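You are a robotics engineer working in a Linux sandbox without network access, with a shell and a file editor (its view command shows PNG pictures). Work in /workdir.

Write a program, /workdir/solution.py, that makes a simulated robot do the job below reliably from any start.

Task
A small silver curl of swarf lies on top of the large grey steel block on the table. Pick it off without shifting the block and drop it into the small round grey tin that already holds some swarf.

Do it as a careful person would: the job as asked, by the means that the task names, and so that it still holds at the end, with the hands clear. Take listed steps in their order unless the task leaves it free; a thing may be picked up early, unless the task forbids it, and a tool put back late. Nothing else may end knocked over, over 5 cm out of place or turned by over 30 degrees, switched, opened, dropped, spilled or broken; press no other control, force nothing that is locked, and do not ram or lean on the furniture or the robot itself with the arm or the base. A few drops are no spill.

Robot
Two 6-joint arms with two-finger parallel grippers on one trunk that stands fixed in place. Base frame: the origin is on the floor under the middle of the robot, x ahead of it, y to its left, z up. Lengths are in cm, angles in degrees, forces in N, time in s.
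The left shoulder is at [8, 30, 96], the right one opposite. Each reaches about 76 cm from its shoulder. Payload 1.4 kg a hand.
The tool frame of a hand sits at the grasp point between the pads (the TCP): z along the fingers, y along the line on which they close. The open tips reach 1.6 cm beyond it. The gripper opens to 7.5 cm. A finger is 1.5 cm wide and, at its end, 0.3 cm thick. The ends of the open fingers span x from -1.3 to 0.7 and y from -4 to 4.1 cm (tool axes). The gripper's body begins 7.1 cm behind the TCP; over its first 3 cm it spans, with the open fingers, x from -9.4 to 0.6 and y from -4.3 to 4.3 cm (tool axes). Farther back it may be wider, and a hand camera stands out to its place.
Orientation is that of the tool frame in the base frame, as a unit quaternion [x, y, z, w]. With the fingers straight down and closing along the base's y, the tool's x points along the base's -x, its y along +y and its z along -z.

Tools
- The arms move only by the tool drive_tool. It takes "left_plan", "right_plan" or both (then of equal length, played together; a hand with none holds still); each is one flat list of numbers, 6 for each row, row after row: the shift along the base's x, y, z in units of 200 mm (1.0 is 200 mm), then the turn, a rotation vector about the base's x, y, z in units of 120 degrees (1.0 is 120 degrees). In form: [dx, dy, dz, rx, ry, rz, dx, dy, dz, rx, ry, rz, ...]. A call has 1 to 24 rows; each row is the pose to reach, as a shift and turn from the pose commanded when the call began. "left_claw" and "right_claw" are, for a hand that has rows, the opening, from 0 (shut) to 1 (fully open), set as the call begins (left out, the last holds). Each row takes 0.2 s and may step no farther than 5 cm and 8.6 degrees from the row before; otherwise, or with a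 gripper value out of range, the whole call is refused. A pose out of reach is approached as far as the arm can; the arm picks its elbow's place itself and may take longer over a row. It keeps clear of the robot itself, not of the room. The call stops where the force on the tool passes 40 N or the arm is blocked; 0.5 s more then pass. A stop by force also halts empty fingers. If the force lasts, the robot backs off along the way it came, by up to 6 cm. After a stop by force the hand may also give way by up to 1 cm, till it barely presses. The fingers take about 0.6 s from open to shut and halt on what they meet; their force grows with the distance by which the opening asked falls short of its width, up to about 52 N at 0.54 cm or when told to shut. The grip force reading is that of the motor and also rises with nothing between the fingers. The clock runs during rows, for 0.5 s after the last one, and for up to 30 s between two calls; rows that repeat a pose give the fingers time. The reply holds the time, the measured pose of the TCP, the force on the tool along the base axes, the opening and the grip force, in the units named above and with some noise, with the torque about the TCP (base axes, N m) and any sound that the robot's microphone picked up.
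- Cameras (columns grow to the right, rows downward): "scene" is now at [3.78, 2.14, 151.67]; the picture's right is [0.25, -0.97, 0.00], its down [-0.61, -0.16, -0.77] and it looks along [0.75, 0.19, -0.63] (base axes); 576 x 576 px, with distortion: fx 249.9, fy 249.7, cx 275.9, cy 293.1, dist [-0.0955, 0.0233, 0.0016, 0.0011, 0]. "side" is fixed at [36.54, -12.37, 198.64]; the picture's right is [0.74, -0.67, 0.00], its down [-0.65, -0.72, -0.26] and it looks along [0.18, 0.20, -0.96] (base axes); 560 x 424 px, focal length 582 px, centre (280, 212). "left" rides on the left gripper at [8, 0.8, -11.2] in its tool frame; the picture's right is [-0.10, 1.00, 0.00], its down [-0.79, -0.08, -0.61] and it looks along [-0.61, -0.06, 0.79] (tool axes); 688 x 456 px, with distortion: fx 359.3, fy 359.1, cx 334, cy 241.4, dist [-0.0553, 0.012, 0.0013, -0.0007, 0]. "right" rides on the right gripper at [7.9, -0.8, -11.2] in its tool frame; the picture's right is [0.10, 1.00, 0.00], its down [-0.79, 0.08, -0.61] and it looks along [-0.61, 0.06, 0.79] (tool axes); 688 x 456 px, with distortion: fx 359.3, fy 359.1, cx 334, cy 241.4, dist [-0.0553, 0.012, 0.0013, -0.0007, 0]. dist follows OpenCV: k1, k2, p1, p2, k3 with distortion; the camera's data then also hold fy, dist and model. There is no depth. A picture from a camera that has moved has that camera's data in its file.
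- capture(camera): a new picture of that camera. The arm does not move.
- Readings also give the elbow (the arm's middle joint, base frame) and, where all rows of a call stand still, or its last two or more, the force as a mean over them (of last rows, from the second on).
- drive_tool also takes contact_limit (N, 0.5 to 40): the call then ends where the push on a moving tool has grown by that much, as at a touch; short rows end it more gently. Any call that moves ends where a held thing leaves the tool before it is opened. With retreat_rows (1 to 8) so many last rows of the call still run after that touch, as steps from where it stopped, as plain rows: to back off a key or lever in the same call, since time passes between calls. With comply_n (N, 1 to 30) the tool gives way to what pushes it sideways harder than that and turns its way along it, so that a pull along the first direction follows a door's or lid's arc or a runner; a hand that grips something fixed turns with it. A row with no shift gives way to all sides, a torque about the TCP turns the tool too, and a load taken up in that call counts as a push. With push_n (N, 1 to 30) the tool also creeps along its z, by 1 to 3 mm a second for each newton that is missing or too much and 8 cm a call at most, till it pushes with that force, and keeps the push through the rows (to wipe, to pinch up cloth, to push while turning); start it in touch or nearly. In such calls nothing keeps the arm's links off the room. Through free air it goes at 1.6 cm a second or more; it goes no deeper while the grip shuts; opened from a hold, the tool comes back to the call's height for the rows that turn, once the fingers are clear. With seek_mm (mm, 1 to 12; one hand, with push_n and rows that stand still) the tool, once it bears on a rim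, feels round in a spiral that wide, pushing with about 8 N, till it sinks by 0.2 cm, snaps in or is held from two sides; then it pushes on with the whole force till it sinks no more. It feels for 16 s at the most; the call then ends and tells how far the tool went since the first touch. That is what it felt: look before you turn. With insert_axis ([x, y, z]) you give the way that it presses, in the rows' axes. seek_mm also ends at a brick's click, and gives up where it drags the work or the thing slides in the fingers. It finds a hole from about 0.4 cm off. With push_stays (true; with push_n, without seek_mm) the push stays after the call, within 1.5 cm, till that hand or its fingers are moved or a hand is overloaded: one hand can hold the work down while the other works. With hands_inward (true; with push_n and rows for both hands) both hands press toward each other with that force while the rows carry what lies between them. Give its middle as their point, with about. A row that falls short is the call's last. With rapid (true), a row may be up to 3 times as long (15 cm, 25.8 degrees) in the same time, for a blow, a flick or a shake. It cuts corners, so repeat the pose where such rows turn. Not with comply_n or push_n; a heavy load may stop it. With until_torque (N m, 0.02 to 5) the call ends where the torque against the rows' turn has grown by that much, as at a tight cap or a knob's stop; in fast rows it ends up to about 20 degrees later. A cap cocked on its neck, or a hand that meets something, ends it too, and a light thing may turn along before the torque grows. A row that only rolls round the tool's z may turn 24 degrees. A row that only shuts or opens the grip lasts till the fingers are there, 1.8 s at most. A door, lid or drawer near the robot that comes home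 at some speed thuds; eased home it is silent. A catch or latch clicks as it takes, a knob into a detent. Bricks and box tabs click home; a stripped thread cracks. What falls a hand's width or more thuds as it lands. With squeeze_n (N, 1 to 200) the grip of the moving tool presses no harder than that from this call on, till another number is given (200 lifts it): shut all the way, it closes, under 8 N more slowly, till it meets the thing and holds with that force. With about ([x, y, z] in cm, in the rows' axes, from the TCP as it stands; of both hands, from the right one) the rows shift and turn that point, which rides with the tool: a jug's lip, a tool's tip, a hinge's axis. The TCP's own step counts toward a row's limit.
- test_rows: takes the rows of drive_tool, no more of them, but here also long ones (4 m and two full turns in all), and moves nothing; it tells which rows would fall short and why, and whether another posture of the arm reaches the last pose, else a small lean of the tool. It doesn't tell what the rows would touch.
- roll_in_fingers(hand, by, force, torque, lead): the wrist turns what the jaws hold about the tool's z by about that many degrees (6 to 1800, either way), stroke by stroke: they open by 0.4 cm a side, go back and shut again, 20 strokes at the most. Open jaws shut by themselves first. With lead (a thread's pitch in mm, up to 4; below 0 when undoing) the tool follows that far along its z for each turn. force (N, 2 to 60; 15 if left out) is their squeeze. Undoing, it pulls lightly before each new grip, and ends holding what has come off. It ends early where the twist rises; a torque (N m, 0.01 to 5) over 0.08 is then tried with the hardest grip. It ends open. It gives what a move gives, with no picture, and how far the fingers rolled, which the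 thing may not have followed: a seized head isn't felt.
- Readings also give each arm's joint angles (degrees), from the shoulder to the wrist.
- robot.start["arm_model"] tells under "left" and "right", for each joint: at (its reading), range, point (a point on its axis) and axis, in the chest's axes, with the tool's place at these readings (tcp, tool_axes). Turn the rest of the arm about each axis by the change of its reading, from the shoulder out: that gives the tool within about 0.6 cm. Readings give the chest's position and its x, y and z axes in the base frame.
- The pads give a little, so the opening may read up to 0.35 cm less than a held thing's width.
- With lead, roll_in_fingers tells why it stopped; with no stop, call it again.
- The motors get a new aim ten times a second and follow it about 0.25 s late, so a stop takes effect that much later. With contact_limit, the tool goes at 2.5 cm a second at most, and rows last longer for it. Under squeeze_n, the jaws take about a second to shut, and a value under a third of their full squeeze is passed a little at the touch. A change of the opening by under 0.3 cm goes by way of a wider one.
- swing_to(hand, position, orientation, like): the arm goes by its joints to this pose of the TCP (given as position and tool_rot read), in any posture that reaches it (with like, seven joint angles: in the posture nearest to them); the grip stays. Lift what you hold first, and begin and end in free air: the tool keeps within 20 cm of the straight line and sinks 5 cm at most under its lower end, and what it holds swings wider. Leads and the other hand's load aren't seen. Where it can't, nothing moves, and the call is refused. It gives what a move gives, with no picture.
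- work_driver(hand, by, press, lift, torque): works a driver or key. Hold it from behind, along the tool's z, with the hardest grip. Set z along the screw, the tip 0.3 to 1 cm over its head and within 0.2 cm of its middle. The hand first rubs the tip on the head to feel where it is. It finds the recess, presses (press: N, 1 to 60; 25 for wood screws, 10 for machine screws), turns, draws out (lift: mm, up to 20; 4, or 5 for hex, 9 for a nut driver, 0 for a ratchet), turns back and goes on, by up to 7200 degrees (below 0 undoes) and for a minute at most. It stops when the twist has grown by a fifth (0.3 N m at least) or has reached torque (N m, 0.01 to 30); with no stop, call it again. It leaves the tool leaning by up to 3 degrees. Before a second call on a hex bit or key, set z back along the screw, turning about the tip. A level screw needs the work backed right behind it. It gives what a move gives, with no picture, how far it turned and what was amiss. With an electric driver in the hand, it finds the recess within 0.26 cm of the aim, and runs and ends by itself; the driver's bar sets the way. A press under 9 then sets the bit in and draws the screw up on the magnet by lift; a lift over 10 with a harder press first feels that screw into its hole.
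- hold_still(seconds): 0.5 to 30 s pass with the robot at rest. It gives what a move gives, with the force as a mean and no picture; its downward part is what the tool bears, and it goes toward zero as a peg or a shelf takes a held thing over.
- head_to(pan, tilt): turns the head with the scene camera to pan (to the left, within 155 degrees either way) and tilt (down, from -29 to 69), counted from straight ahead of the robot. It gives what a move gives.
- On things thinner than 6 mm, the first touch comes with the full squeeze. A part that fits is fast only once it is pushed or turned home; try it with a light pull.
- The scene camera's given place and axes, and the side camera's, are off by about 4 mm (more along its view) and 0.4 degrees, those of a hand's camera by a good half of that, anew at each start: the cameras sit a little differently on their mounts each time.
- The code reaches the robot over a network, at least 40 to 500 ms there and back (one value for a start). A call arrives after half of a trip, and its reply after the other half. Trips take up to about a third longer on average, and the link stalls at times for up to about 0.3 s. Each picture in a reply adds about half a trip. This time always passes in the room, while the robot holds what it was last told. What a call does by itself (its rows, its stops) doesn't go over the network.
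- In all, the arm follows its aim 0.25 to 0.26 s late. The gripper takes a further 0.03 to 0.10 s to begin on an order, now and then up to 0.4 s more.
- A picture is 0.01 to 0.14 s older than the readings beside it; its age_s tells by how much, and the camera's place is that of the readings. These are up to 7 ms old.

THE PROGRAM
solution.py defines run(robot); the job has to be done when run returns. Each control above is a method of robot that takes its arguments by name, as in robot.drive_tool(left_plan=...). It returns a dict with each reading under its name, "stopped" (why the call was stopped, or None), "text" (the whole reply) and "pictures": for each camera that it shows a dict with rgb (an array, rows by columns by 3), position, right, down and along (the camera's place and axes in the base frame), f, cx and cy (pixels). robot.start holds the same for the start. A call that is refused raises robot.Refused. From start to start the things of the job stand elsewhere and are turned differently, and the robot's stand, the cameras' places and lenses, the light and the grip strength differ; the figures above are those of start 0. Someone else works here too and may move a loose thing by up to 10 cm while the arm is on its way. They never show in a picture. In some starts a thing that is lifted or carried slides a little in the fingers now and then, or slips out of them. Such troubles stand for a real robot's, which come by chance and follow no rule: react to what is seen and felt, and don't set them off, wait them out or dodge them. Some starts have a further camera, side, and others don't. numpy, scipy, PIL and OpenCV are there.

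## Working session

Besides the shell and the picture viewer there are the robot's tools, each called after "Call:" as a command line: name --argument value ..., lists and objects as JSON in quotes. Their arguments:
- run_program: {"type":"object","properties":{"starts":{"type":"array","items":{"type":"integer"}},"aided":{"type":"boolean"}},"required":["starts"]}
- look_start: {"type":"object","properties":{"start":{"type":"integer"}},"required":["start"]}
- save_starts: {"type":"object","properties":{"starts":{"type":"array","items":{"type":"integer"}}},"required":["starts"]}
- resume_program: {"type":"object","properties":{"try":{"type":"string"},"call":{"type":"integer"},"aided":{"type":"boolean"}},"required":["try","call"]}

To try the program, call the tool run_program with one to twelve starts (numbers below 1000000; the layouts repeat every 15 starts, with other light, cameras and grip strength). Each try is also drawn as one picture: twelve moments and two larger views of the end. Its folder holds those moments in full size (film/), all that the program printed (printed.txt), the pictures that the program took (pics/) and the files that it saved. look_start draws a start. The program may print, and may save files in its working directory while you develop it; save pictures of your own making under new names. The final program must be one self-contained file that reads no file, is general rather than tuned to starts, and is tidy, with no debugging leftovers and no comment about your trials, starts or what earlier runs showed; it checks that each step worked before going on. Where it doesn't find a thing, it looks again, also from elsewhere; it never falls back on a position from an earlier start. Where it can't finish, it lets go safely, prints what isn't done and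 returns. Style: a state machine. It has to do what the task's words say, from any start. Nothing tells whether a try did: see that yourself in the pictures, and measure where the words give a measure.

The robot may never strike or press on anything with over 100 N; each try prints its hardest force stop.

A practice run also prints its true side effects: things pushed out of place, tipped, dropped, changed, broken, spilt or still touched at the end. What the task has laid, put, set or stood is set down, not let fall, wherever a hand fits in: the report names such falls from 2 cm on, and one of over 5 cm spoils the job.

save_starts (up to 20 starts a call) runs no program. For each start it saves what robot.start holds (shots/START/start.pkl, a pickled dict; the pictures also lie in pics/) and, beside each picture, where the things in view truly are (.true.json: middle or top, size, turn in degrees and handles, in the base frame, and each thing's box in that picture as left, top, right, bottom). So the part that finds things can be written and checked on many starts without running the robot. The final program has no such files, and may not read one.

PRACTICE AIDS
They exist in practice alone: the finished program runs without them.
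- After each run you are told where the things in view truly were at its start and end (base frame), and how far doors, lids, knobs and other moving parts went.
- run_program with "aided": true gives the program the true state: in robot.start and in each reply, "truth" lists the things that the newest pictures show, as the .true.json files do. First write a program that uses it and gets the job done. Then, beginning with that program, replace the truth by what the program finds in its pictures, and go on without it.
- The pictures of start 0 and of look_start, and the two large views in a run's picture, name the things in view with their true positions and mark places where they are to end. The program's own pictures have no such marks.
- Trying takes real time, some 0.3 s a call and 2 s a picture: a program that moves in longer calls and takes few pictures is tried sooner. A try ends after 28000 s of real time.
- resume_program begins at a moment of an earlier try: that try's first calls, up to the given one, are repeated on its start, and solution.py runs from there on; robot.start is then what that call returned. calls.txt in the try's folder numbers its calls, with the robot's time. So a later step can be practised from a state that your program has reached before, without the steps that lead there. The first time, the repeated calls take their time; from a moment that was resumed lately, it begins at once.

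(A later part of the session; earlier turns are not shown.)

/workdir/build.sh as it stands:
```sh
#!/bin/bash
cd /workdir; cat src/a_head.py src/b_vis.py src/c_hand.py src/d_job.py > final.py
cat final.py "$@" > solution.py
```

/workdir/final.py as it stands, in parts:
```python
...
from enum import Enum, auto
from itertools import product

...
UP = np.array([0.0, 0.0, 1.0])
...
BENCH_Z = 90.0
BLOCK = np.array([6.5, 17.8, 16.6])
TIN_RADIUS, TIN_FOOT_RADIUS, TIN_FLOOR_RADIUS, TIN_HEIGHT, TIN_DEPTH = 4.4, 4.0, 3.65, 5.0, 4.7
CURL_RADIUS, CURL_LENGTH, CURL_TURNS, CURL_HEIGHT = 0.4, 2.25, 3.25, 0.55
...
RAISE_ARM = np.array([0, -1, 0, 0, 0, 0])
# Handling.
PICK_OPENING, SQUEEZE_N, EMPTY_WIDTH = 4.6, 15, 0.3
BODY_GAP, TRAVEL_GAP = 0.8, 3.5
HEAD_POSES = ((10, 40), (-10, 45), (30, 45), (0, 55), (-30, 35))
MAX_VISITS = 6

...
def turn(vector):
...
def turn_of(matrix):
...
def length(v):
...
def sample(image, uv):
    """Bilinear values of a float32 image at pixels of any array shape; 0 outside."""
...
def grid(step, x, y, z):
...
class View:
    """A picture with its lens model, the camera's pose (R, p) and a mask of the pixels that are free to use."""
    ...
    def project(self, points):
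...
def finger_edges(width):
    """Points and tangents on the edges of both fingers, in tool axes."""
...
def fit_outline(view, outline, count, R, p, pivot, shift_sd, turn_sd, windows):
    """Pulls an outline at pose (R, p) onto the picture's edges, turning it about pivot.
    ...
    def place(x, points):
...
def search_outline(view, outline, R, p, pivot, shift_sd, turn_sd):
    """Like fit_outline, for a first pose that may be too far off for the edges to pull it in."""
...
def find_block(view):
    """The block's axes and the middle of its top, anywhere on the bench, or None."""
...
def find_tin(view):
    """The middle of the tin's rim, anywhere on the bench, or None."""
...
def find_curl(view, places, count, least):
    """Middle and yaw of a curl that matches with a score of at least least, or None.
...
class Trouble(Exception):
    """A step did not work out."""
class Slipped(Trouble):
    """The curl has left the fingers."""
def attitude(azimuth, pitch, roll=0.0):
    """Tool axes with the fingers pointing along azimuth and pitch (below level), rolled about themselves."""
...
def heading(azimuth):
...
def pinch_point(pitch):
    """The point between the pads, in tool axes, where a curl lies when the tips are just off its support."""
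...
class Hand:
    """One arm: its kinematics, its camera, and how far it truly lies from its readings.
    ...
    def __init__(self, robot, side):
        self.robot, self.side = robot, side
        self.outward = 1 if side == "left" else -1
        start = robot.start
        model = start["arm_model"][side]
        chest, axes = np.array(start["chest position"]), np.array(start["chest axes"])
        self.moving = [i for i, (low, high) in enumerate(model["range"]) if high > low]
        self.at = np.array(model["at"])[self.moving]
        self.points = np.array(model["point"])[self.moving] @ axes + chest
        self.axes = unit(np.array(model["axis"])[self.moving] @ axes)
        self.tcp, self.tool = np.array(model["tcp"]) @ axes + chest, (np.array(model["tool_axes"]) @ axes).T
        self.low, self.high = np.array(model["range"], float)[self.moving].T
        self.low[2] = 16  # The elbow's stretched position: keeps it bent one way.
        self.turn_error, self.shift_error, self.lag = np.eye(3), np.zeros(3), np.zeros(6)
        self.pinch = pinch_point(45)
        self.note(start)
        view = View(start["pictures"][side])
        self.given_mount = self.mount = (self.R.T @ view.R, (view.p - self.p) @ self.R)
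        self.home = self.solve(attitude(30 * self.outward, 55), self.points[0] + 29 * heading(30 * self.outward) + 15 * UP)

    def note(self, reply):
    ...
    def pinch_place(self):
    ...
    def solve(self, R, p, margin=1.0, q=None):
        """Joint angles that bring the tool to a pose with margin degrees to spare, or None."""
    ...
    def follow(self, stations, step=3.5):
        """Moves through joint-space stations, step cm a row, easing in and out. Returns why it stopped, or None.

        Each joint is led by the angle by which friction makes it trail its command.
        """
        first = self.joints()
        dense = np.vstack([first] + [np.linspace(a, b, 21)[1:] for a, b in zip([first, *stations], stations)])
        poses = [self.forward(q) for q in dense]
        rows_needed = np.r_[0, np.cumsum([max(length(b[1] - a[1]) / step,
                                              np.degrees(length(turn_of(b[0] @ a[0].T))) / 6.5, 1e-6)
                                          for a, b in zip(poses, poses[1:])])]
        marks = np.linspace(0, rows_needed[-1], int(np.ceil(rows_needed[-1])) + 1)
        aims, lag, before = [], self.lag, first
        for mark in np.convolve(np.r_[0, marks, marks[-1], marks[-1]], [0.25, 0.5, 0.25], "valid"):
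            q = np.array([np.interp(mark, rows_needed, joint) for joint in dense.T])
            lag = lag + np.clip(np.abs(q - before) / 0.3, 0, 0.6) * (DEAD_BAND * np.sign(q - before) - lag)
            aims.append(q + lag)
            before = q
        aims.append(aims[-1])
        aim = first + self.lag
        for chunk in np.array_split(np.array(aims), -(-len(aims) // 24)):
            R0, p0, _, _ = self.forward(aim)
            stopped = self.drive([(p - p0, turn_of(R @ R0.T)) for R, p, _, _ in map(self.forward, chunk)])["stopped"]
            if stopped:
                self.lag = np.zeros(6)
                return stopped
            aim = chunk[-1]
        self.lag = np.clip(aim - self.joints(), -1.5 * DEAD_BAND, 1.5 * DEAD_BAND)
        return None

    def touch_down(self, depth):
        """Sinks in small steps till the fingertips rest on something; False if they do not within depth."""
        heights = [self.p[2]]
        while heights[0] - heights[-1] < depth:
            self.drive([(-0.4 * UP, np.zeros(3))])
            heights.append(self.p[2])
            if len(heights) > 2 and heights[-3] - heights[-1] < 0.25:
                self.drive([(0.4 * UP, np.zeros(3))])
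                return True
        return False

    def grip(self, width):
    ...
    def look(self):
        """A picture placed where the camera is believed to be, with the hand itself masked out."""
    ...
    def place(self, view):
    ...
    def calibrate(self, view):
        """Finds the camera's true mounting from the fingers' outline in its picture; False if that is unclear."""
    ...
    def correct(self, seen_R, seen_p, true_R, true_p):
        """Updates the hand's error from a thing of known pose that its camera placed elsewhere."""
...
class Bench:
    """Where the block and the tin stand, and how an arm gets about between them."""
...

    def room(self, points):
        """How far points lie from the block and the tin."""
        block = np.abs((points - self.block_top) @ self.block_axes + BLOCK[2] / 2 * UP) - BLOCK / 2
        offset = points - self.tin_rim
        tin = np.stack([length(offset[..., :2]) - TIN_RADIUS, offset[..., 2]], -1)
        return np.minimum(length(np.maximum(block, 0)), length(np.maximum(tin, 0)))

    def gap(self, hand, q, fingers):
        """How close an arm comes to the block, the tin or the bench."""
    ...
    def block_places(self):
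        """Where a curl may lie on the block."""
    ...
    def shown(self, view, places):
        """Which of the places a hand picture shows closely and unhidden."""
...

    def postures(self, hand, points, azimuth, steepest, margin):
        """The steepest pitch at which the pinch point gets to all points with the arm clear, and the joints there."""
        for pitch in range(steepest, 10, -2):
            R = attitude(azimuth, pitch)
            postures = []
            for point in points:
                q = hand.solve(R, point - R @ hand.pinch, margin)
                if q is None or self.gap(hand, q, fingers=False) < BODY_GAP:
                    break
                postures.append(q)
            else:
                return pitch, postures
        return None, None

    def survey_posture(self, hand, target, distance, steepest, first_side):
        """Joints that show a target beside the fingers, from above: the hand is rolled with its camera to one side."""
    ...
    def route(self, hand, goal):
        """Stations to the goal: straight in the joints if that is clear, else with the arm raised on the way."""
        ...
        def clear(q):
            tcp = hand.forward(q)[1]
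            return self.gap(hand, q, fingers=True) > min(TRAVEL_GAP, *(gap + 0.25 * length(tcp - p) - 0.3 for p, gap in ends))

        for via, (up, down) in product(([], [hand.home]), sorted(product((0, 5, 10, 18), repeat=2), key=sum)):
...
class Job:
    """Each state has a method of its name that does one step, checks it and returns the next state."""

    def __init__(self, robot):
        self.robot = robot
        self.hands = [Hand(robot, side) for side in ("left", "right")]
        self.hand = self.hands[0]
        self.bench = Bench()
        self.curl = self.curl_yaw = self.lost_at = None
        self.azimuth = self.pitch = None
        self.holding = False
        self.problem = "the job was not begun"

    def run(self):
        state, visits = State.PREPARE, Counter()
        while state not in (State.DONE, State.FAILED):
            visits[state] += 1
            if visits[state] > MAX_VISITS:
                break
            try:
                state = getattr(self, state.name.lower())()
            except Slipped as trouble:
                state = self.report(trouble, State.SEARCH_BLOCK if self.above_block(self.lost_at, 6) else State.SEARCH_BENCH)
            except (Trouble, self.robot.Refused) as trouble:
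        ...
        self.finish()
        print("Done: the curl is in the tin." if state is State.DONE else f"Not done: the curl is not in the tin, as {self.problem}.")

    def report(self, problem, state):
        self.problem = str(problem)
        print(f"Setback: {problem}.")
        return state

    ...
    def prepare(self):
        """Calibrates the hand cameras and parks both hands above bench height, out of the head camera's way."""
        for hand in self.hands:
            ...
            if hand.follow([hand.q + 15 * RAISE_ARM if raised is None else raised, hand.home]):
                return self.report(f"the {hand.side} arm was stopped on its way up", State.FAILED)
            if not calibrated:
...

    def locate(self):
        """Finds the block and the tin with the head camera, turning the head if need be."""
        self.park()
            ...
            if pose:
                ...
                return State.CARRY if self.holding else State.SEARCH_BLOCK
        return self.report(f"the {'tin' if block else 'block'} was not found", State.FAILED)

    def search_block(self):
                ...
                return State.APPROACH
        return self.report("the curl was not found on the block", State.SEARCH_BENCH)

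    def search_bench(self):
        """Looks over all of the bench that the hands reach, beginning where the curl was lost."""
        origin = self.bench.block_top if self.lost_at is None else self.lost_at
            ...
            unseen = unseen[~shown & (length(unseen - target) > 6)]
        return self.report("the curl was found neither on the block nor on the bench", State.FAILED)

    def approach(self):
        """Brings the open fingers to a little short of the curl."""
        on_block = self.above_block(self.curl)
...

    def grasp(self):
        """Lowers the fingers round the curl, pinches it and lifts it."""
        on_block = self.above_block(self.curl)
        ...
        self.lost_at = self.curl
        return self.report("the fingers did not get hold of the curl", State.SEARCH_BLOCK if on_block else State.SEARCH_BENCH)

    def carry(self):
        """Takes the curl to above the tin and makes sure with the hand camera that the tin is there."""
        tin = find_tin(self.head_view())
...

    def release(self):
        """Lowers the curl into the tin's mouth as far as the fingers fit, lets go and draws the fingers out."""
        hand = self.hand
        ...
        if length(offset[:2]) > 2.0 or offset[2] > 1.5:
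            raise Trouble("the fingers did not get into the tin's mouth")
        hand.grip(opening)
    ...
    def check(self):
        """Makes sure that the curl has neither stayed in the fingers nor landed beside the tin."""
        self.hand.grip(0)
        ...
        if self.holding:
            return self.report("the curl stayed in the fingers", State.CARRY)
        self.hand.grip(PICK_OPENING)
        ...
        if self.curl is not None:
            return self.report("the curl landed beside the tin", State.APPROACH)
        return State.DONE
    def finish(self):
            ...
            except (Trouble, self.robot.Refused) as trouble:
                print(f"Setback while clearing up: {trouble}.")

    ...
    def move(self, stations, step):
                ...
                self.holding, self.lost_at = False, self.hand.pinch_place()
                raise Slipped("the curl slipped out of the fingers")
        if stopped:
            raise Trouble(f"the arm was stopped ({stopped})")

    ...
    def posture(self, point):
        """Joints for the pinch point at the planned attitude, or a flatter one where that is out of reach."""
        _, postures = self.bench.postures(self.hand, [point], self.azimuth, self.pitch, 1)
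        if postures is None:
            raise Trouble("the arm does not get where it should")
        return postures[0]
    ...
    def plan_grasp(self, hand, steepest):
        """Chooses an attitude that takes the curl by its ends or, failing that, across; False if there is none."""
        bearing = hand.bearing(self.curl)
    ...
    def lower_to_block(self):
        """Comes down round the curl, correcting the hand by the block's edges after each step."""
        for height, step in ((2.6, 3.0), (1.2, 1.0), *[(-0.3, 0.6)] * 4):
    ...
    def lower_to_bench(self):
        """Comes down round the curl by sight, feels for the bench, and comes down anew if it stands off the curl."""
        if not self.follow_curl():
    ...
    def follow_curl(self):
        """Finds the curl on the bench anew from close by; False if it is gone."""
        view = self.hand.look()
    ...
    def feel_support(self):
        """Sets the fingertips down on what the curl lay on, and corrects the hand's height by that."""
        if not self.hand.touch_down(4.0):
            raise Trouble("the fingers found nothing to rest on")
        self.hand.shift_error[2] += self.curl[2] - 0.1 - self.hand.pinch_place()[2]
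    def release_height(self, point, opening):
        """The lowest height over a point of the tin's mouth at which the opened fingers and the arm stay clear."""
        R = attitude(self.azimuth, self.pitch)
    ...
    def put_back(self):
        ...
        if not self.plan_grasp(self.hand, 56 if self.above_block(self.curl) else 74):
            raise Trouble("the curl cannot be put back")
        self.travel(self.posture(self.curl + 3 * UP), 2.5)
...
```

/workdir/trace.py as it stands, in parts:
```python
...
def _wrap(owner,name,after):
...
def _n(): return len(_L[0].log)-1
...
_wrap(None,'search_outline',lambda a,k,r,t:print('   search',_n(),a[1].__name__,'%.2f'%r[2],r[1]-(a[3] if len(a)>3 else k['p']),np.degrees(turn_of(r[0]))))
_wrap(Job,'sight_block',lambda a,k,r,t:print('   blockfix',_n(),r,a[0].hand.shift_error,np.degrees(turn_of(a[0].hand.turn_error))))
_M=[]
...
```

```bash
cd /workdir && cp -r src src_v1 && python3 - <<'E'
import re
p='src/c_hand.py'; s=open(p).read()

s=s.replace('''        self.home = self.solve(attitude(30 * self.outward, 55), self.points[0] + 29 * heading(30 * self.outward) + 15 * UP)
''','''        aside = 30 * self.outward
        self.home = self.solve(attitude(aside, 55), self.points[0] + 29 * heading(aside) + 15 * UP)
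''')
s=s.replace('''        rows_needed = np.r_[0, np.cumsum([max(length(b[1] - a[1]) / step,
                                              np.degrees(length(turn_of(b[0] @ a[0].T))) / 6.5, 1e-6)
                                          for a, b in zip(poses, poses[1:])])]
''','''        tool_rows = [max(length(b[1] - a[1]) / step, np.degrees(length(turn_of(b[0] @ a[0].T))) / 6.5, 1e-6)
                     for a, b in zip(poses, poses[1:])]
        joint_rows = np.abs(np.diff(dense, axis=0)).max(1) / (2 * step)
        rows_needed = np.r_[0, np.cumsum(np.maximum(tool_rows, joint_rows))]
''')
s=s.replace('''            aim = chunk[-1]
        self.lag = np.clip(''','''            aim = chunk[-1]
        self.settle()
        self.lag = np.clip(''')
s=s.replace('''    def touch_down(self, depth):''','''    def settle(self):
        """Waits till the soft arm has come to rest."""
        for _ in range(4):
            before = self.p
            self.note(self.robot.hold_still(seconds=0.5))
            if length(self.p - before) < 0.08:
                break

    def touch_down(self, depth):''')
s=s.replace('''    def postures(self, hand, points, azimuth, steepest, margin):
        """The steepest pitch at which the pinch point gets to all points with the arm clear, and the joints there."""
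        for pitch in range(steepest, 10, -2):
''','''    def postures(self, hand, points, azimuth, steepest, margins=(30, 18, 9)):
        """The steepest pitch at which the pinch point gets to all points with the arm clear, and the joints there.

        The joints keep the first of the margins from their limits that allows it.
        """
        for margin, pitch in product(margins, range(steepest, 12, -2)):
''')
s=s.replace('''            return self.gap(hand, q, fingers=True) > min(TRAVEL_GAP, *(gap + 0.25 * length(tcp - p) - 0.3 for p, gap in ends))
''','''            needed = min(TRAVEL_GAP, *(gap + 0.25 * length(tcp - p) - 0.3 for p, gap in ends))
            return self.gap(hand, q, fingers=True) > needed
''')
open(p,'w').write(s)
E
cat > src/d_job.py <<'E'


# The job


class State(Enum):
    PREPARE = auto()
    LOCATE = auto()
    SEARCH_BLOCK = auto()
    SEARCH_BENCH = auto()
    APPROACH = auto()
    GRASP = auto()
    CARRY = auto()
    PUT_BACK = auto()
    RELEASE = auto()
    CHECK = auto()
    DONE = auto()
    FAILED = auto()


class Job:
    """Each state has a method of its name that does one step, checks it and returns the next state."""

    def __init__(self, robot):
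        self.robot = robot
        self.hands = [Hand(robot, side) for side in ("left", "right")]
        self.hand = self.hands[0]
        self.bench = Bench()
        self.viewpoints = cycle(BLOCK_VIEWPOINTS)
        self.curl = self.curl_yaw = None  # Where the curl was last seen lying.
        self.left_at = None  # Where the fingers last had it.
        self.azimuth = self.pitch = None
        self.holding = False
        self.problem = "the job was not begun"

    def run(self):
        state, visits = State.PREPARE, Counter()
        while state not in (State.DONE, State.FAILED) and visits[state] < MAX_VISITS:
            visits[state] += 1
            try:
                state = getattr(self, state.name.lower())()
            except Slipped as trouble:
                state = self.report(trouble, self.go_on())
            except (Trouble, self.robot.Refused) as trouble:
                state = self.report(trouble, State.PREPARE if state is State.PREPARE else State.LOCATE)
        self.finish()
        if state is State.DONE:
            print("Done: the curl is in the tin.")
        else:
            print(f"Not done: the curl has not been put into the tin, as {self.problem}.")

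    def report(self, problem, state):
        self.problem = str(problem)
        print(f"Setback: {problem}.")
        return state

    def go_on(self):
        """The state that follows from what is known of the curl's whereabouts."""
        if self.holding:
            return State.CARRY
        if self.left_at is None or self.above_block(self.left_at, 6):
            return State.SEARCH_BLOCK
        return State.CHECK if self.in_mouth(self.left_at) else State.SEARCH_BENCH

    # States

    def prepare(self):
        """Calibrates the hand cameras and parks both hands above bench height, out of the head camera's way."""
        for hand in self.hands:
            calibrated = hand.calibrate(View(self.robot.start["pictures"][hand.side]))
            R, p = hand.pose()
            raised = hand.solve(R, p + max(0.0, BENCH_Z + 6 - p[2]) * UP, q=hand.q)
            if hand.follow([hand.q + 15 * RAISE_ARM if raised is None else raised, hand.home]):
                raise Trouble(f"the {hand.side} arm was stopped on its way up")
            if not calibrated:
                hand.calibrate(hand.look())
        return State.LOCATE

    def locate(self):
        """Finds the block and the tin with the head camera, turning the head if need be."""
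        self.park()
        block = tin = None
        for pose in (None, *HEAD_POSES):
            if pose:
                self.robot.head_to(pan=pose[0], tilt=pose[1])
            view = self.head_view()
            block = block or find_block(view)
            tin = find_tin(view) if tin is None else tin
            if block and tin is not None:
                (self.bench.block_axes, self.bench.block_top), self.bench.tin_rim = block, tin
                return self.go_on()
        return self.report(f"the {'tin' if block else 'block'} was not found", State.FAILED)

    def search_block(self):
        """Looks for the curl on the block's top, from other sides if the first does not show it."""
        top = self.bench.block_top
        self.use(self.hands_for(top)[0])
        for distance, steepest, side in islice(self.viewpoints, len(BLOCK_VIEWPOINTS)):
            view = self.survey(top, distance, steepest, side * self.hand.outward)
            if view is None:
                continue
            self.sight_block(view, 1.0, 3.0)
            places = self.bench.block_places()
            if self.spot_curl(view, places[self.bench.shown(view, places)], 16, 0.5):
                return State.APPROACH
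        return self.report("the curl was not found on the block", State.SEARCH_BENCH)

    def search_bench(self):
        """Looks over all of the bench that the hands reach, beginning where the curl was lost."""
        origin = self.bench.block_top if self.left_at is None else self.left_at
        unseen = self.bench_places()
        for _ in range(10):
            target = unseen[np.argmin(length((unseen - origin)[:, :2]))]
            self.use(min(self.hands, key=lambda hand: hand.distance(target)))
            view = self.survey(target, 34, 55, self.hand.outward)
            seen = length(unseen - target) < 6
            if view is not None:
                seen |= self.bench.shown(view, unseen)
                if self.spot_on_bench(view, unseen):
                    return State.APPROACH
            unseen = unseen[~seen]
            if len(unseen) == 0:
                break
        return self.report("the curl was found neither on the block nor on the bench", State.FAILED)

    def approach(self):
        """Brings the open fingers to a little short of the curl."""
        on_block = self.above_block(self.curl)
        hands = [self.hand] if on_block else self.hands_for(self.curl)
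        hand = next((hand for hand in hands if self.plan_grasp(hand) and self.plan_release(hand)[0]), None)
        if hand is None:
            return self.report("no hand reaches both the curl and the tin", State.FAILED)
        self.use(hand)
        hand.pinch = pinch_point(self.pitch)
        self.travel(self.posture(self.standoff()))
        hand.grip(PICK_OPENING)
        if on_block:
            self.sight_block(hand.look(), 0.6, 1.2)
        return State.GRASP

    def grasp(self):
        """Lowers the fingers round the curl, pinches it and lifts it."""
        self.left_at = self.curl
        if self.lower_to_block() if self.above_block(self.curl) else self.lower_to_bench():
            self.hand.grip(0)
            self.holding = self.hand.width > EMPTY_WIDTH
        self.lift(3)
        if not self.holding:
            return self.report("the fingers did not get hold of the curl", self.go_on())
        return State.CARRY

    def carry(self):
        """Takes the curl to above the tin and makes sure with the hand camera that the tin is there."""
        tin = find_tin(self.head_view())
        if tin is not None:
            self.bench.tin_rim = tin
        pitch, postures = self.plan_release(self.hand)
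        if pitch is None:
            return self.report("the tin is out of this hand's reach", State.PUT_BACK)
        self.azimuth, self.pitch = self.hand.bearing(self.bench.tin_rim), pitch
        self.travel(postures[0], 2.5)
        self.sight_tin(self.hand.look(), 1.5, 0.7, 2.5)
        return State.RELEASE

    def put_back(self):
        """Sets the curl down where it was taken from."""
        if not self.plan_grasp(self.hand):
            raise Trouble("the curl cannot be put back")
        self.travel(self.posture(self.curl + 4 * UP), 2.5)
        self.bring(self.curl + 1.5 * UP, 1.0)
        self.feel_support()
        self.let_go(3)
        return self.go_on()

    def release(self):
        """Lowers the curl into the tin's mouth as far as the fingers fit, lets go and draws the fingers out."""
        beyond = 0.6 * heading(self.azimuth)
        self.bring(self.bench.tin_rim + beyond + 2.5 * UP, 1.0)
        self.sight_tin(self.hand.look(), 0.5, 0.55, 1.0)
        point = self.bench.tin_rim + beyond
        self.bring(point + self.release_height(point) * UP, 0.8)
        if not self.in_mouth(self.hand.pinch_place()):
            raise Trouble("the fingers did not get into the tin's mouth")
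        self.let_go(5)
        return State.CHECK

    def check(self):
        """Makes sure that the curl has neither stayed in the fingers nor landed beside the tin."""
        self.hand.grip(0)
        self.holding = self.hand.width > EMPTY_WIDTH
        if self.holding:
            return self.report("the curl stayed in the fingers", State.CARRY)
        view = self.survey(self.bench.tin_rim - TIN_HEIGHT * UP, 34, 55, self.hand.outward)
        if view is not None:
            self.sight_tin(view, 1.5, 0.6, 2.5)
            if self.spot_on_bench(view, self.bench_places()):
                return self.report("the curl landed beside the tin", State.APPROACH)
        return State.DONE

    def finish(self):
        """Puts a curl that is still held back, and parks the hand."""
        for step in [self.put_back] * self.holding + [self.park] * self.bench.known():
            try:
                step()
            except (Trouble, self.robot.Refused) as trouble:
                print(f"Setback while clearing up: {trouble}.")

    # Seeing

    def head_view(self):
        return View(self.robot.capture(camera="scene")["pictures"]["scene"])

    def survey(self, target, distance, steepest, side):
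        """A hand picture of a target from above, past the shut fingers; None if the arm cannot get there."""
        q = self.bench.survey_posture(self.hand, target, distance, steepest, side)
        if q is None:
            return None
        self.travel(q)
        if self.hand.width > EMPTY_WIDTH:
            self.hand.grip(0)
        return self.hand.look()

    def sight_block(self, view, shift_sd, turn_sd):
        """Corrects the hand's error, and the picture's place, by the block's edges."""
        pose, pivot = (self.bench.block_axes, self.bench.block_top), self.hand.pose()[1]
        R, p, share = fit_outline(view, block_outline, 60, *pose, pivot, shift_sd, turn_sd, (8, 5, 3, 2, 2))
        if share < 0.9:
            R, p, share = search_outline(view, block_outline, *pose, pivot, max(shift_sd, 0.6), max(turn_sd, 1.2))
        if share < 0.75:
            raise Trouble("the hand camera does not show the block where it was")
        self.hand.correct(R, p, *pose)
        self.hand.place(view)

    def sight_tin(self, view, shift_sd, least_share, tolerance):
        """Takes the tin's place from a hand picture, and corrects the hand's height by its rim."""
        rim = self.bench.tin_rim
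        _, seen, share = search_outline(view, tin_outline, np.eye(3), rim, self.hand.pose()[1], shift_sd, 1.5)
        if share < least_share or abs(seen[2] - rim[2]) > tolerance or length(seen - rim) > 2 * tolerance:
            raise Trouble("the hand camera does not show the tin where it was")
        self.hand.shift_error[2] += rim[2] - seen[2]
        self.hand.place(view)
        self.bench.tin_rim = np.r_[seen[:2], rim[2]]

    def spot_curl(self, view, places, count, least):
        found = find_curl(view, places, count, least)
        if found:
            self.curl, self.curl_yaw = found
        return bool(found)

    def spot_on_bench(self, view, places):
        """Looks for the curl at those of the places that a picture shows, and makes sure from closer by."""
        if not self.spot_curl(view, places[self.bench.shown(view, places)], 12, 0.48):
            return False
        view = self.survey(self.curl, 25, 45, self.hand.outward)
        near = places[length(places - self.curl) < 4]
        return view is None or self.spot_curl(view, near[self.bench.shown(view, near)], 3, 0.48)

    def bench_places(self):
        places = grid(0.5, (30, 85), (-60, 60), BENCH_Z + CURL_HEIGHT)
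        reach = np.minimum(*[hand.distance(places) for hand in self.hands])
        return places[(reach < 72) & (self.bench.room(places) > 0.5)]

    def above_block(self, point, margin=0.0):
        offset = (point - self.bench.block_top) @ self.bench.block_axes
        return offset[2] > -1 and np.all(np.abs(offset[:2]) < BLOCK[:2] / 2 + 0.5 + margin)

    def in_mouth(self, point):
        offset = point - self.bench.tin_rim
        return length(offset[:2]) < 2.0 and offset[2] < 1.5

    # Planning

    def hands_for(self, point):
        """The hands in the order of their use for a curl at a point: those that reach the tin, the nearer first."""
        return sorted(self.hands, key=lambda hand: (self.plan_release(hand)[0] is None, hand.distance(point)))

    def standoff(self):
        return self.curl + 4.5 * UP - (5 if self.above_block(self.curl) else 1) * heading(self.azimuth)

    def plan_grasp(self, hand):
        """Chooses an attitude that takes the curl by its ends or, failing that, across; False if there is none."""
        bearing, steepest = hand.bearing(self.curl), 56 if self.above_block(self.curl) else 74
        for across in (0, 90):
            self.azimuth = bearing + (self.curl_yaw + across - bearing + 90) % 180 - 90
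            points = [self.curl - 0.5 * UP, self.curl + 4 * UP, self.standoff()]
            self.pitch, _ = self.bench.postures(hand, points, self.azimuth, steepest)
            if self.pitch:
                return True
        return False

    def plan_release(self, hand):
        rim = self.bench.tin_rim
        return self.bench.postures(hand, [rim + 5 * UP, rim + 0.5 * UP], hand.bearing(rim), 60)

    def release_height(self, point):
        """The lowest height over a point of the tin's mouth at which the opened fingers and the arm stay clear."""
        R = attitude(self.azimuth, self.pitch)
        fingers = (finger_edges(self.hand.width + LET_GO)[0] - self.hand.pinch) @ R.T + point - self.bench.tin_rim
        over_wall = fingers[length(fingers[:, :2]) > TIN_RADIUS - 0.9]
        for height in np.arange(max(-2.0, 0.5 - over_wall[:, 2].min()), 0.5, 0.25):
            if self.bench.postures(self.hand, [point + height * UP], self.azimuth, self.pitch, [1])[0] == self.pitch:
                return height
        return 0.5

    def posture(self, point):
        """Joints for the pinch point at the planned attitude, or a flatter one where that is out of reach."""
        _, postures = self.bench.postures(self.hand, [point], self.azimuth, self.pitch, [1])
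        if postures is None:
            raise Trouble("the arm does not get where it should")
        return postures[0]

    # Moving

    def move(self, stations, step):
        stopped = self.hand.follow(stations, step)
        if self.holding and (stopped or self.hand.width <= EMPTY_WIDTH):
            self.hand.grip(0)
            if self.hand.width <= EMPTY_WIDTH:
                self.holding, self.left_at = False, self.hand.pinch_place()
                raise Slipped("the curl slipped out of the fingers")
        if stopped:
            raise Trouble(f"the arm was stopped ({stopped})")

    def travel(self, goal, step=3.5):
        self.move(self.bench.route(self.hand, goal), step)

    def bring(self, point, step):
        self.move([self.posture(point)], step)

    def lift(self, height):
        """Goes straight up, and on if the hand had been pressing down and has not risen enough."""
        goal = self.hand.pinch_place() + height * UP
        for _ in range(3):
            self.bring(goal, 1.2)
            if self.hand.pinch_place()[2] > goal[2] - 1.2:
                break

    def let_go(self, height):
        self.hand.grip(self.hand.width + LET_GO)
        self.holding, self.left_at = False, self.hand.pinch_place()
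        self.lift(height)

    def park(self):
        if np.abs(self.hand.q - self.hand.home).max() > 5:
            self.travel(self.hand.home)

    def use(self, hand):
        if hand is not self.hand:
            self.park()
            self.hand = hand

    def aligned(self):
        ahead, aside, above = (self.hand.pinch_place() - self.curl) @ turn(np.radians(self.azimuth) * UP)
        return abs(ahead) < 0.25 and abs(aside) < 0.6 and above < 0.12

    def lower_to_block(self):
        """Comes down round the curl, correcting the hand by the block's edges after each step."""
        for height, step in ((4.0, 1.5), (1.4, 0.8), *[(-0.3, 0.6)] * 3):
            self.bring(self.curl + height * UP, step)
            self.sight_block(self.hand.look(), 0.2, 0.4)
            if self.aligned():
                break
        return length(self.hand.pinch_place() - self.curl) < 0.8

    def lower_to_bench(self):
        """Comes down round the curl by sight, feels for the bench, and comes down anew if it stands off the curl."""
        if not self.follow_curl():
            return False
        self.bring(self.curl + 2.8 * UP, 1.5)
        for _ in range(4):
            if not self.follow_curl():
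                return False
            self.bring(self.curl + 1.2 * UP, 1.0)
            self.feel_support()
            if not self.follow_curl():
                return False
            if self.aligned():
                break
            self.lift(2.5)
        return length(self.hand.pinch_place() - self.curl) < 0.8

    def follow_curl(self):
        """Finds the curl on the bench anew from close by; False if it is gone."""
        view = self.hand.look()
        places = self.curl + grid(0.3, (-4, 4), (-4, 4), 0)
        found = find_curl(view, places[sample(view.free, view.project(places)) > 0.99], 3, 0.35)
        if found:
            self.curl = found[0]
        return bool(found)

    def feel_support(self):
        """Sets the fingertips down on what the curl lay on, and corrects the hand's height by that."""
        if not self.hand.touch_down(4.0):
            raise Trouble("the fingers found nothing to rest on")
        self.hand.shift_error[2] += self.curl[2] - 0.1 - self.hand.pinch_place()[2]


def run(robot):
    Job(robot).run()
E
python3 - <<'E'
p='/workdir/src/a_head.py'; s=open(p).read()
s=s.replace("from itertools import product","from itertools import cycle, islice, product")
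s=s.replace("PICK_OPENING, SQUEEZE_N, EMPTY_WIDTH = 4.6, 15, 0.3","PICK_OPENING, LET_GO, SQUEEZE_N, EMPTY_WIDTH = 4.6, 1.0, 15, 0.3")
s=s.replace("""HEAD_POSES = ((10, 40), (-10, 45), (30, 45), (0, 55), (-30, 35))
""","""HEAD_POSES = ((10, 40), (-10, 45), (30, 45), (0, 55), (-30, 35))  # Pan, tilt.
BLOCK_VIEWPOINTS = ((24, 30, 1), (22, 45, -1), (20, 15, 1))  # Distance, steepest pitch, side.
""")
open(p,'w').write(s)
p='/workdir/src/c_hand.py'; s=open(p).read()
s=s.replace('''    def room(self, points):''','''    def known(self):
        return self.tin_rim is not None

    def room(self, points):''')
open(p,'w').write(s)
p='/workdir/trace.py'; s=open(p).read()
s=s.replace("_wrap(Job,'sight_block',","_wrap(None,'fit_outline',lambda a,k,r,t:(sys._getframe(2).f_code.co_name=='sight_block') and print('   fit',_n(),'%.2f'%r[2],r[1]-a[4],np.degrees(turn_of(r[0]@a[3].T))))\n_wrap(Job,'sight_block',")
s=s.replace("print('   blockfix',_n(),r,a[0]","print('   blockfix',_n(),a[0]")
open(p,'w').write(s)
E
./build.sh trace.py; python3 -m pyflakes final.py; awk 'length>120{print FILENAME": "FNR}' final.py; wc final.py
```

```text
 1029  5968 48095 final.py
python3.13: No module named pyflakes
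```

Call:
run_program --starts '[33,32,34,37]'

```text
start 33: the program ran to its end; ended at 160 s after 81 calls; force stops 0; side effects: none; picture: runs/013_start33/film.png
truly, at the start (base frame, cm): swarf curl middle [66.4, 9.0, 107.1], turned -90.0 degrees; swarf tin middle [52.1, -10.8, 92.5], turned 137.0 degrees; swarf curl middle [50.5, -12.1, 90.9], turned 146.0 degrees; swarf curl middle [51.6, -11.3, 90.9], turned 140.0 degrees; swarf curl middle [52.3, -10.1, 90.9], turned 134.0 degrees; swarf curl middle [53.5, -9.3, 90.9], turned 128.0 degrees; paint brush middle [68.0, -41.0, 90.8], turned -82.0 degrees; large grey steel block middle [68.1, 15.0, 98.3], turned -90.0 degrees
truly, at the end (base frame, cm): swarf curl middle [51.2, -10.3, 92.0], turned -132.0 degrees; swarf tin middle [51.8, -11.0, 92.5], turned 139.0 degrees; paint brush middle [68.0, -41.0, 90.8], turned -82.0 degrees; swarf curl middle [50.2, -12.3, 90.9], turned 148.0 degrees; swarf curl middle [51.3, -11.5, 90.9], turned 142.0 degrees; swarf curl middle [52.0, -10.3, 90.9], turned 136.0 degrees; blue shop rag middle [72.2, 51.8, 90.1], its own corners [[60.6, 62.7, 90.1], [61.2, 40.9, 90.1], [83.2, 41.4, 90.1], [82.6, 63.2, 90.1]], 100% lying open
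truly, parts that move: front vice jaw slides from -12 (shut) to 22 (open) mm: 0.4 at the start, 0.4 to 0.4 on the way, 0.4 at the end; red plate lock lever turns from 0 (shut) to 60 (open) degrees: 0 at the start, 0 to 0 on the way, 0 at the end; brass vice spindle turns from -3960 (shut) to 2160 (open) degrees: -65 at the start, -65 to -65 on the way, -65 at the end; back vice jaw slides from -12 (shut) to 22 (open) mm: 0.4 at the start, 0.4 to 0.4 on the way, 0.4 at the end
Setback: the fingers did not get hold of the curl.
Done: the curl is in the tin.

start 32: the program ran to its end; ended at 264 s after 104 calls; force stops 0; side effects: none; picture: runs/013_start32/film.png
truly, at the start (base frame, cm): swarf curl middle [67.5, 9.0, 107.1], turned -90.0 degrees; swarf tin middle [49.5, -15.5, 92.5], turned 178.0 degrees; paint brush middle [68.0, -41.0, 90.8], turned -82.0 degrees; large grey steel block middle [69.2, 15.0, 98.3], turned -90.0 degrees
truly, at the end (base frame, cm): swarf curl middle [67.3, 6.9, 107.1], turned -96.0 degrees; swarf tin middle [49.5, -15.5, 92.5], turned 178.0 degrees; paint brush middle [68.0, -41.0, 90.8], turned -82.0 degrees; blue shop rag middle [72.2, 51.8, 90.1], its own corners [[60.6, 62.7, 90.1], [61.2, 40.9, 90.1], [83.2, 41.4, 90.1], [82.6, 63.2, 90.1]], 100% lying open
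truly, parts that move: front vice jaw slides from -12 (shut) to 22 (open) mm: 0.4 at the start, 0.4 to 0.4 on the way, 0.4 at the end; red plate lock lever turns from 0 (shut) to 60 (open) degrees: 0 at the start, 0 to 0 on the way, 0 at the end; brass vice spindle turns from -3960 (shut) to 2160 (open) degrees: -65 at the start, -65 to -65 on the way, -65 at the end; back vice jaw slides from -12 (shut) to 22 (open) mm: 0.4 at the start, 0.4 to 0.4 on the way, 0.4 at the end
Setback: the fingers did not get hold of the curl.
Setback: the fingers did not get hold of the curl.
Setback: the arm does not get where it should.
Setback: the hand camera does not show the block where it was.
Setback: the hand camera does not show the block where it was.
Setback: the hand camera does not show the block where it was.
Not done: the curl has not been put into the tin, as the hand camera does not show the block where it was.

start 34: the program ran to its end; ended at 99 s after 45 calls; force stops 0; side effects: none; picture: runs/013_start34/film.png
truly, at the start (base frame, cm): swarf curl middle [58.3, 3.7, 107.1], turned -90.0 degrees; swarf tin middle [52.6, -21.4, 92.5], turned -133.0 degrees; swarf curl middle [51.1, -20.0, 90.9], turned -142.0 degrees; swarf curl middle [51.9, -21.2, 90.9], turned -136.0 degrees; swarf curl middle [53.1, -21.9, 90.9], turned -130.0 degrees; swarf curl middle [53.9, -23.0, 90.9], turned -124.0 degrees; large grey steel block middle [60.0, 9.7, 98.3], turned -90.0 degrees; red T-handle vice wrench middle [69.9, -15.4, 91.2], turned -85.0 degrees; paint brush middle [68.0, -41.0, 90.8], turned -82.0 degrees
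truly, at the end (base frame, cm): swarf curl middle [53.6, -19.9, 90.9], turned -40.0 degrees; swarf tin middle [52.6, -21.4, 92.5], turned -133.0 degrees; swarf curl middle [51.9, -21.2, 90.9], turned -136.0 degrees; swarf curl middle [53.9, -23.0, 90.9], turned -124.0 degrees; swarf curl middle [53.1, -21.9, 90.9], turned -130.0 degrees; swarf curl middle [51.1, -20.0, 90.9], turned -142.0 degrees; paint brush middle [68.0, -41.0, 90.8], turned -82.0 degrees; blue shop rag middle [72.2, 51.8, 90.1], its own corners [[60.6, 62.7, 90.1], [61.2, 40.9, 90.1], [83.2, 41.4, 90.1], [82.6, 63.2, 90.1]], 100% lying open
truly, parts that move: red plate lock lever turns from 0 (shut) to 60 (open) degrees: 0 at the start, 0 to 0 on the way, 0 at the end
Done: the curl is in the tin.

start 37: the program ran to its end; ended at 147 s after 59 calls; force stops 0; side effects: none; picture: runs/013_start37/film.png
truly, at the start (base frame, cm): swarf curl middle [67.8, 4.0, 107.1], turned -90.0 degrees; swarf tin middle [54.4, -3.3, 92.5], turned 66.0 degrees; swarf curl middle [53.8, -3.0, 90.9], turned 69.0 degrees; swarf curl middle [52.7, -2.2, 90.9], turned 75.0 degrees; swarf curl middle [56.2, -4.1, 90.9], turned 57.0 degrees; swarf curl middle [55.1, -3.3, 90.9], turned 63.0 degrees; large grey steel block middle [69.5, 10.0, 98.3], turned -90.0 degrees; red T-handle vice wrench middle [79.4, -15.1, 91.2], turned -85.0 degrees
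truly, at the end (base frame, cm): swarf curl middle [53.2, -5.1, 90.9], turned 141.0 degrees; swarf tin middle [54.4, -3.3, 92.5], turned 66.0 degrees
Setback: the arm does not get where it should.
Setback: the arm does not get where it should.
Done: the curl is in the tin.
```

```bash
cd /workdir; cat runs/013_start32/out.txt | cut -c1-170 | head -90
```

```text
   calib left True [-0.09 -0.06 -0.  ]
   calib right True [ 0.3  -0.   -0.15]
== 4 PREPARE -> LOCATE left curl None None az None pitch None tin None w 7.5 cpu 0.7
   find_block 5 [ 69.88  15.53 106.6 ]
   find_tin 5 [ 49.67 -15.02  95.  ]
== 5 LOCATE -> SEARCH_BLOCK left curl None None az None pitch None tin [ 49.67 -15.02  95.  ] w 7.5 cpu 2.1
   route 5 3 up 0 down 0 [ 4. 43. 31. 38. 61. 79.]
   fit 10 0.27 [-0.33  0.12  0.07] [-0.38  0.01  2.46]
   search 10 block_outline 0.96 [-0.4  -1.1   2.06] [-1.24 -3.77  0.74]
   blockfix 10 [ 1.08  0.94 -1.82] [ 1.25  3.77 -1.1 ]
   curl 10 0.81 [ 68.17   9.43 107.15] 3.0 next ['0.40']
== 10 SEARCH_BLOCK -> APPROACH left curl [ 68.17   9.43 107.15] 3.0 az None pitch None tin [ 49.67 -15.02  95.  ] w 0.03 cpu 5.1
   route 10 3 up 0 down 0 [ 30.  26.  68.  10. 123.  10.]
   fit 14 0.45 [-0.04 -0.07 -0.17] [-1.28 -0.05  0.11]
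   search 14 block_outline 0.99 [-0.52 -0.37 -0.2 ] [-2.49 -0.88 -1.35]
   blockfix 14 [ 1.79  0.94 -1.78] [ 3.7   4.68 -0.03]
== 14 APPROACH -> GRASP left curl [ 68.17   9.43 107.15] 3.0 az 3 pitch 16 tin [ 49.67 -15.02  95.  ] w 4.62 cpu 1.2
   bring 16 [ 68.17   9.43 111.15] miss [ 0.15  0.05 -0.08] w 4.62
   fit 17 0.90 [-0.02 -0.09  0.11] [ 0.09  0.01 -0.  ]
   search 17 block_outline 0.99 [ 1.14 -0.    0.09] [ 0.08 -0.05 -1.  ]
   blockfix 17 [ 0.72  0.91 -1.86] [3.59 4.75 0.6 ]
   aligned False [-1.01  0.08  3.95]
   bring 19 [ 68.17   9.43 108.55] miss [ 0.16  0.05 -0.19] w 4.62
   fit 20 0.88 [-0.07 -0.06  0.23] [0.46 0.03 0.11]
   search 20 block_outline 0.90 [ 1.11 -0.32  0.53] [ 0.22 -1.29  1.12]
   blockfix 20 [-0.49  1.34 -2.28] [ 3.44  5.99 -0.93]
   aligned False [-1.13  0.49  0.85]
   bring 22 [ 68.17   9.43 106.85] miss [ 0.24 -0.05 -0.12] w 4.62
   fit 23 0.36 [-0.05 -0.19 -0.01] [-0.34  0.08 -0.  ]
   search 23 block_outline 0.94 [ 0.39 -0.27  0.53] [-0.2   1.16  0.38]
   blockfix 23 [-0.96  1.65 -2.89] [ 3.68  4.81 -1.63]
   aligned False [-0.29  0.3  -0.9 ]
   bring 25 [ 68.17   9.43 106.85] miss [ 0.25 -0.09 -0.33] w 4.62
   fit 26 0.90 [ 0.01 -0.06 -0.1 ] [-0.09  0.02  0.01]
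   search 26 block_outline 0.93 [ 0.14  0.01 -0.07] [ 0.1   0.17 -0.82]
   blockfix 26 [-1.05  1.63 -2.82] [ 3.57  4.65 -1.17]
   aligned True [ 0.09 -0.04 -0.46]
   bring 29 [ 68.33   9.29 109.63] miss [ 0.1  -0.11 -0.49] w 0.0
Setback: the fingers did not get hold of the curl.
== 29 GRASP -> SEARCH_BLOCK left curl [ 68.17   9.43 107.15] 3.0 az 3 pitch 16 tin [ 49.67 -15.02  95.  ] w 0.0 cpu 2.9
   route 29 3 up 0 down 0 [ 5. 39. 47. 14. 62. 85.]
   fit 32 0.27 [-0.    0.11 -0.06] [ 0.07 -0.62 -1.08]
   search 32 block_outline 0.96 [-2.83  1.51 -0.9 ] [ 1.9   0.84 -0.66]
   blockfix 32 [ 1.62  0.49 -1.88] [ 1.66  3.81 -0.92]
   curl 32 0.60 [ 67.99   7.37 107.15] -3.0 next ['0.35']
== 32 SEARCH_BLOCK -> APPROACH left curl [ 67.99   7.37 107.15] -3.0 az 3 pitch 16 tin [ 49.67 -15.02  95.  ] w 0.0 cpu 5.9
   route 32 3 up 0 down 0 [ 29.  25.  69.  12. 116.   9.]
   fit 36 0.42 [-0.01  0.07 -0.18] [-0.75  0.01  0.11]
   search 36 block_outline 0.99 [ 0.55 -0.87 -0.36] [-1.99  0.73 -1.11]
   blockfix 36 [ 1.09  1.06 -1.87] [ 3.63  3.09 -0.1 ]
== 36 APPROACH -> GRASP left curl [ 67.99   7.37 107.15] -3.0 az -3 pitch 18 tin [ 49.67 -15.02  95.  ] w 4.56 cpu 1.2
   bring 38 [ 67.99   7.37 111.15] miss [ 0.31  0.   -0.19] w 4.56
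   fit 39 0.92 [0.02 0.09 0.04] [-0.11 -0.    0.01]
   blockfix 39 [ 1.07  0.96 -1.93] [ 3.74  3.1  -0.1 ]
   aligned False [ 0.2  -0.04  3.88]
   bring 41 [ 67.99   7.37 108.55] miss [ 0.35 -0.14 -0.72] w 4.56
   fit 42 0.86 [-0.06 -0.09  0.21] [0.37 0.02 0.08]
   search 42 block_outline 0.88 [ 1.14 -0.29  0.44] [ 0.45 -0.13  0.11]
   blockfix 42 [-0.13  1.3  -2.3 ] [ 3.31  3.21 -0.59]
   aligned False [-0.95  0.24  0.41]
   bring 44 [ 67.99   7.37 106.85] miss [ 0.32 -0.27  0.4 ] w 4.56
   fit 45 0.76 [-0.   -0.03  0.01] [ 0.16 -0.02  0.01]
   search 45 block_outline 0.88 [ 1.74 -0.17  0.49] [ 0.34 -0.95 -1.62]
   blockfix 45 [-1.67  1.38 -2.67] [2.93 4.19 0.64]
   aligned False [-1.33 -0.14 -0.2 ]
   bring 47 [ 67.99   7.37 106.85] miss [0.45 0.15 0.12] w 4.56
   fit 48 0.92 [-0.09 -0.18  0.15] [0.09 0.05 0.09]
   blockfix 48 [-1.6   1.57 -2.81] [2.85 4.14 0.55]
   aligned False [ 0.44  0.39 -0.23]
   bring 50 [ 67.99   7.37 106.85] miss [ 0.31  0.1  -0.45] w 4.56
   fit 51 0.61 [-0.06  0.    0.2 ] [0.04 0.01 0.01]
   search 51 block_outline 0.96 [ 0.09 -0.39  0.26] [-0.28 -0.27  0.53]
   blockfix 51 [-1.8   2.   -3.09] [ 3.16  4.38 -0.34]
   aligned True [ 0.02  0.58 -0.91]
   bring 53 [ 68.01   7.95 109.24] miss [ 0.36 -0.2  -1.25] w 4.56
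   bring 56 [ 68.01   7.95 109.24] miss [ 0.16 -0.1  -0.77] w 4.56
Setback: the fingers did not get hold of the curl.
== 56 GRASP -> SEARCH_BLOCK left curl [ 67.99   7.37 107.15] -3.0 az -3 pitch 18 tin [ 49.67 -15.02  95.  ] w 4.56 cpu 2.2
   route 56 3 up 0 down 5 [ 5. 50. 29. 22. 61. 85.]
   fit 60 0.30 [-0.02 -0.04 -0.04] [-0.04  1.54 -0.95]
   search 60 block_outline 0.96 [-2.9   1.72 -0.79] [1.48 0.7  0.08]
   blockfix 60 [ 0.96  0.53 -2.24] [ 1.7   3.66 -0.82]
   curl 60 0.48 [ 68.02   7.44 107.15] -3.0 next ['0.38']
   route 60 3 up 0 down 0 [ 5. 37. 41. 30. 62. 81.]
   fit 64 0.29 [0.04 0.06 0.09] [-0.65  1.49 -0.23]
   search 64 block_outline 0.97 [-0.45 -0.28 -0.54] [ 0.19 -0.18 -0.35]
   blockfix 64 [ 1.45  0.85 -1.69] [ 1.51  3.84 -0.83]
   curl 64 0.72 [ 68.03   7.28 107.15] -3.0 next ['0.36']
== 64 SEARCH_BLOCK -> APPROACH left curl [ 68.03   7.28 107.15] -3.0 az -3 pitch 18 tin [ 49.67 -15.02  95.  ] w 0.0 cpu 11.1
   route 64 3 up 0 down 0 [ 30.  26.  68.  12. 116.   8.]
```

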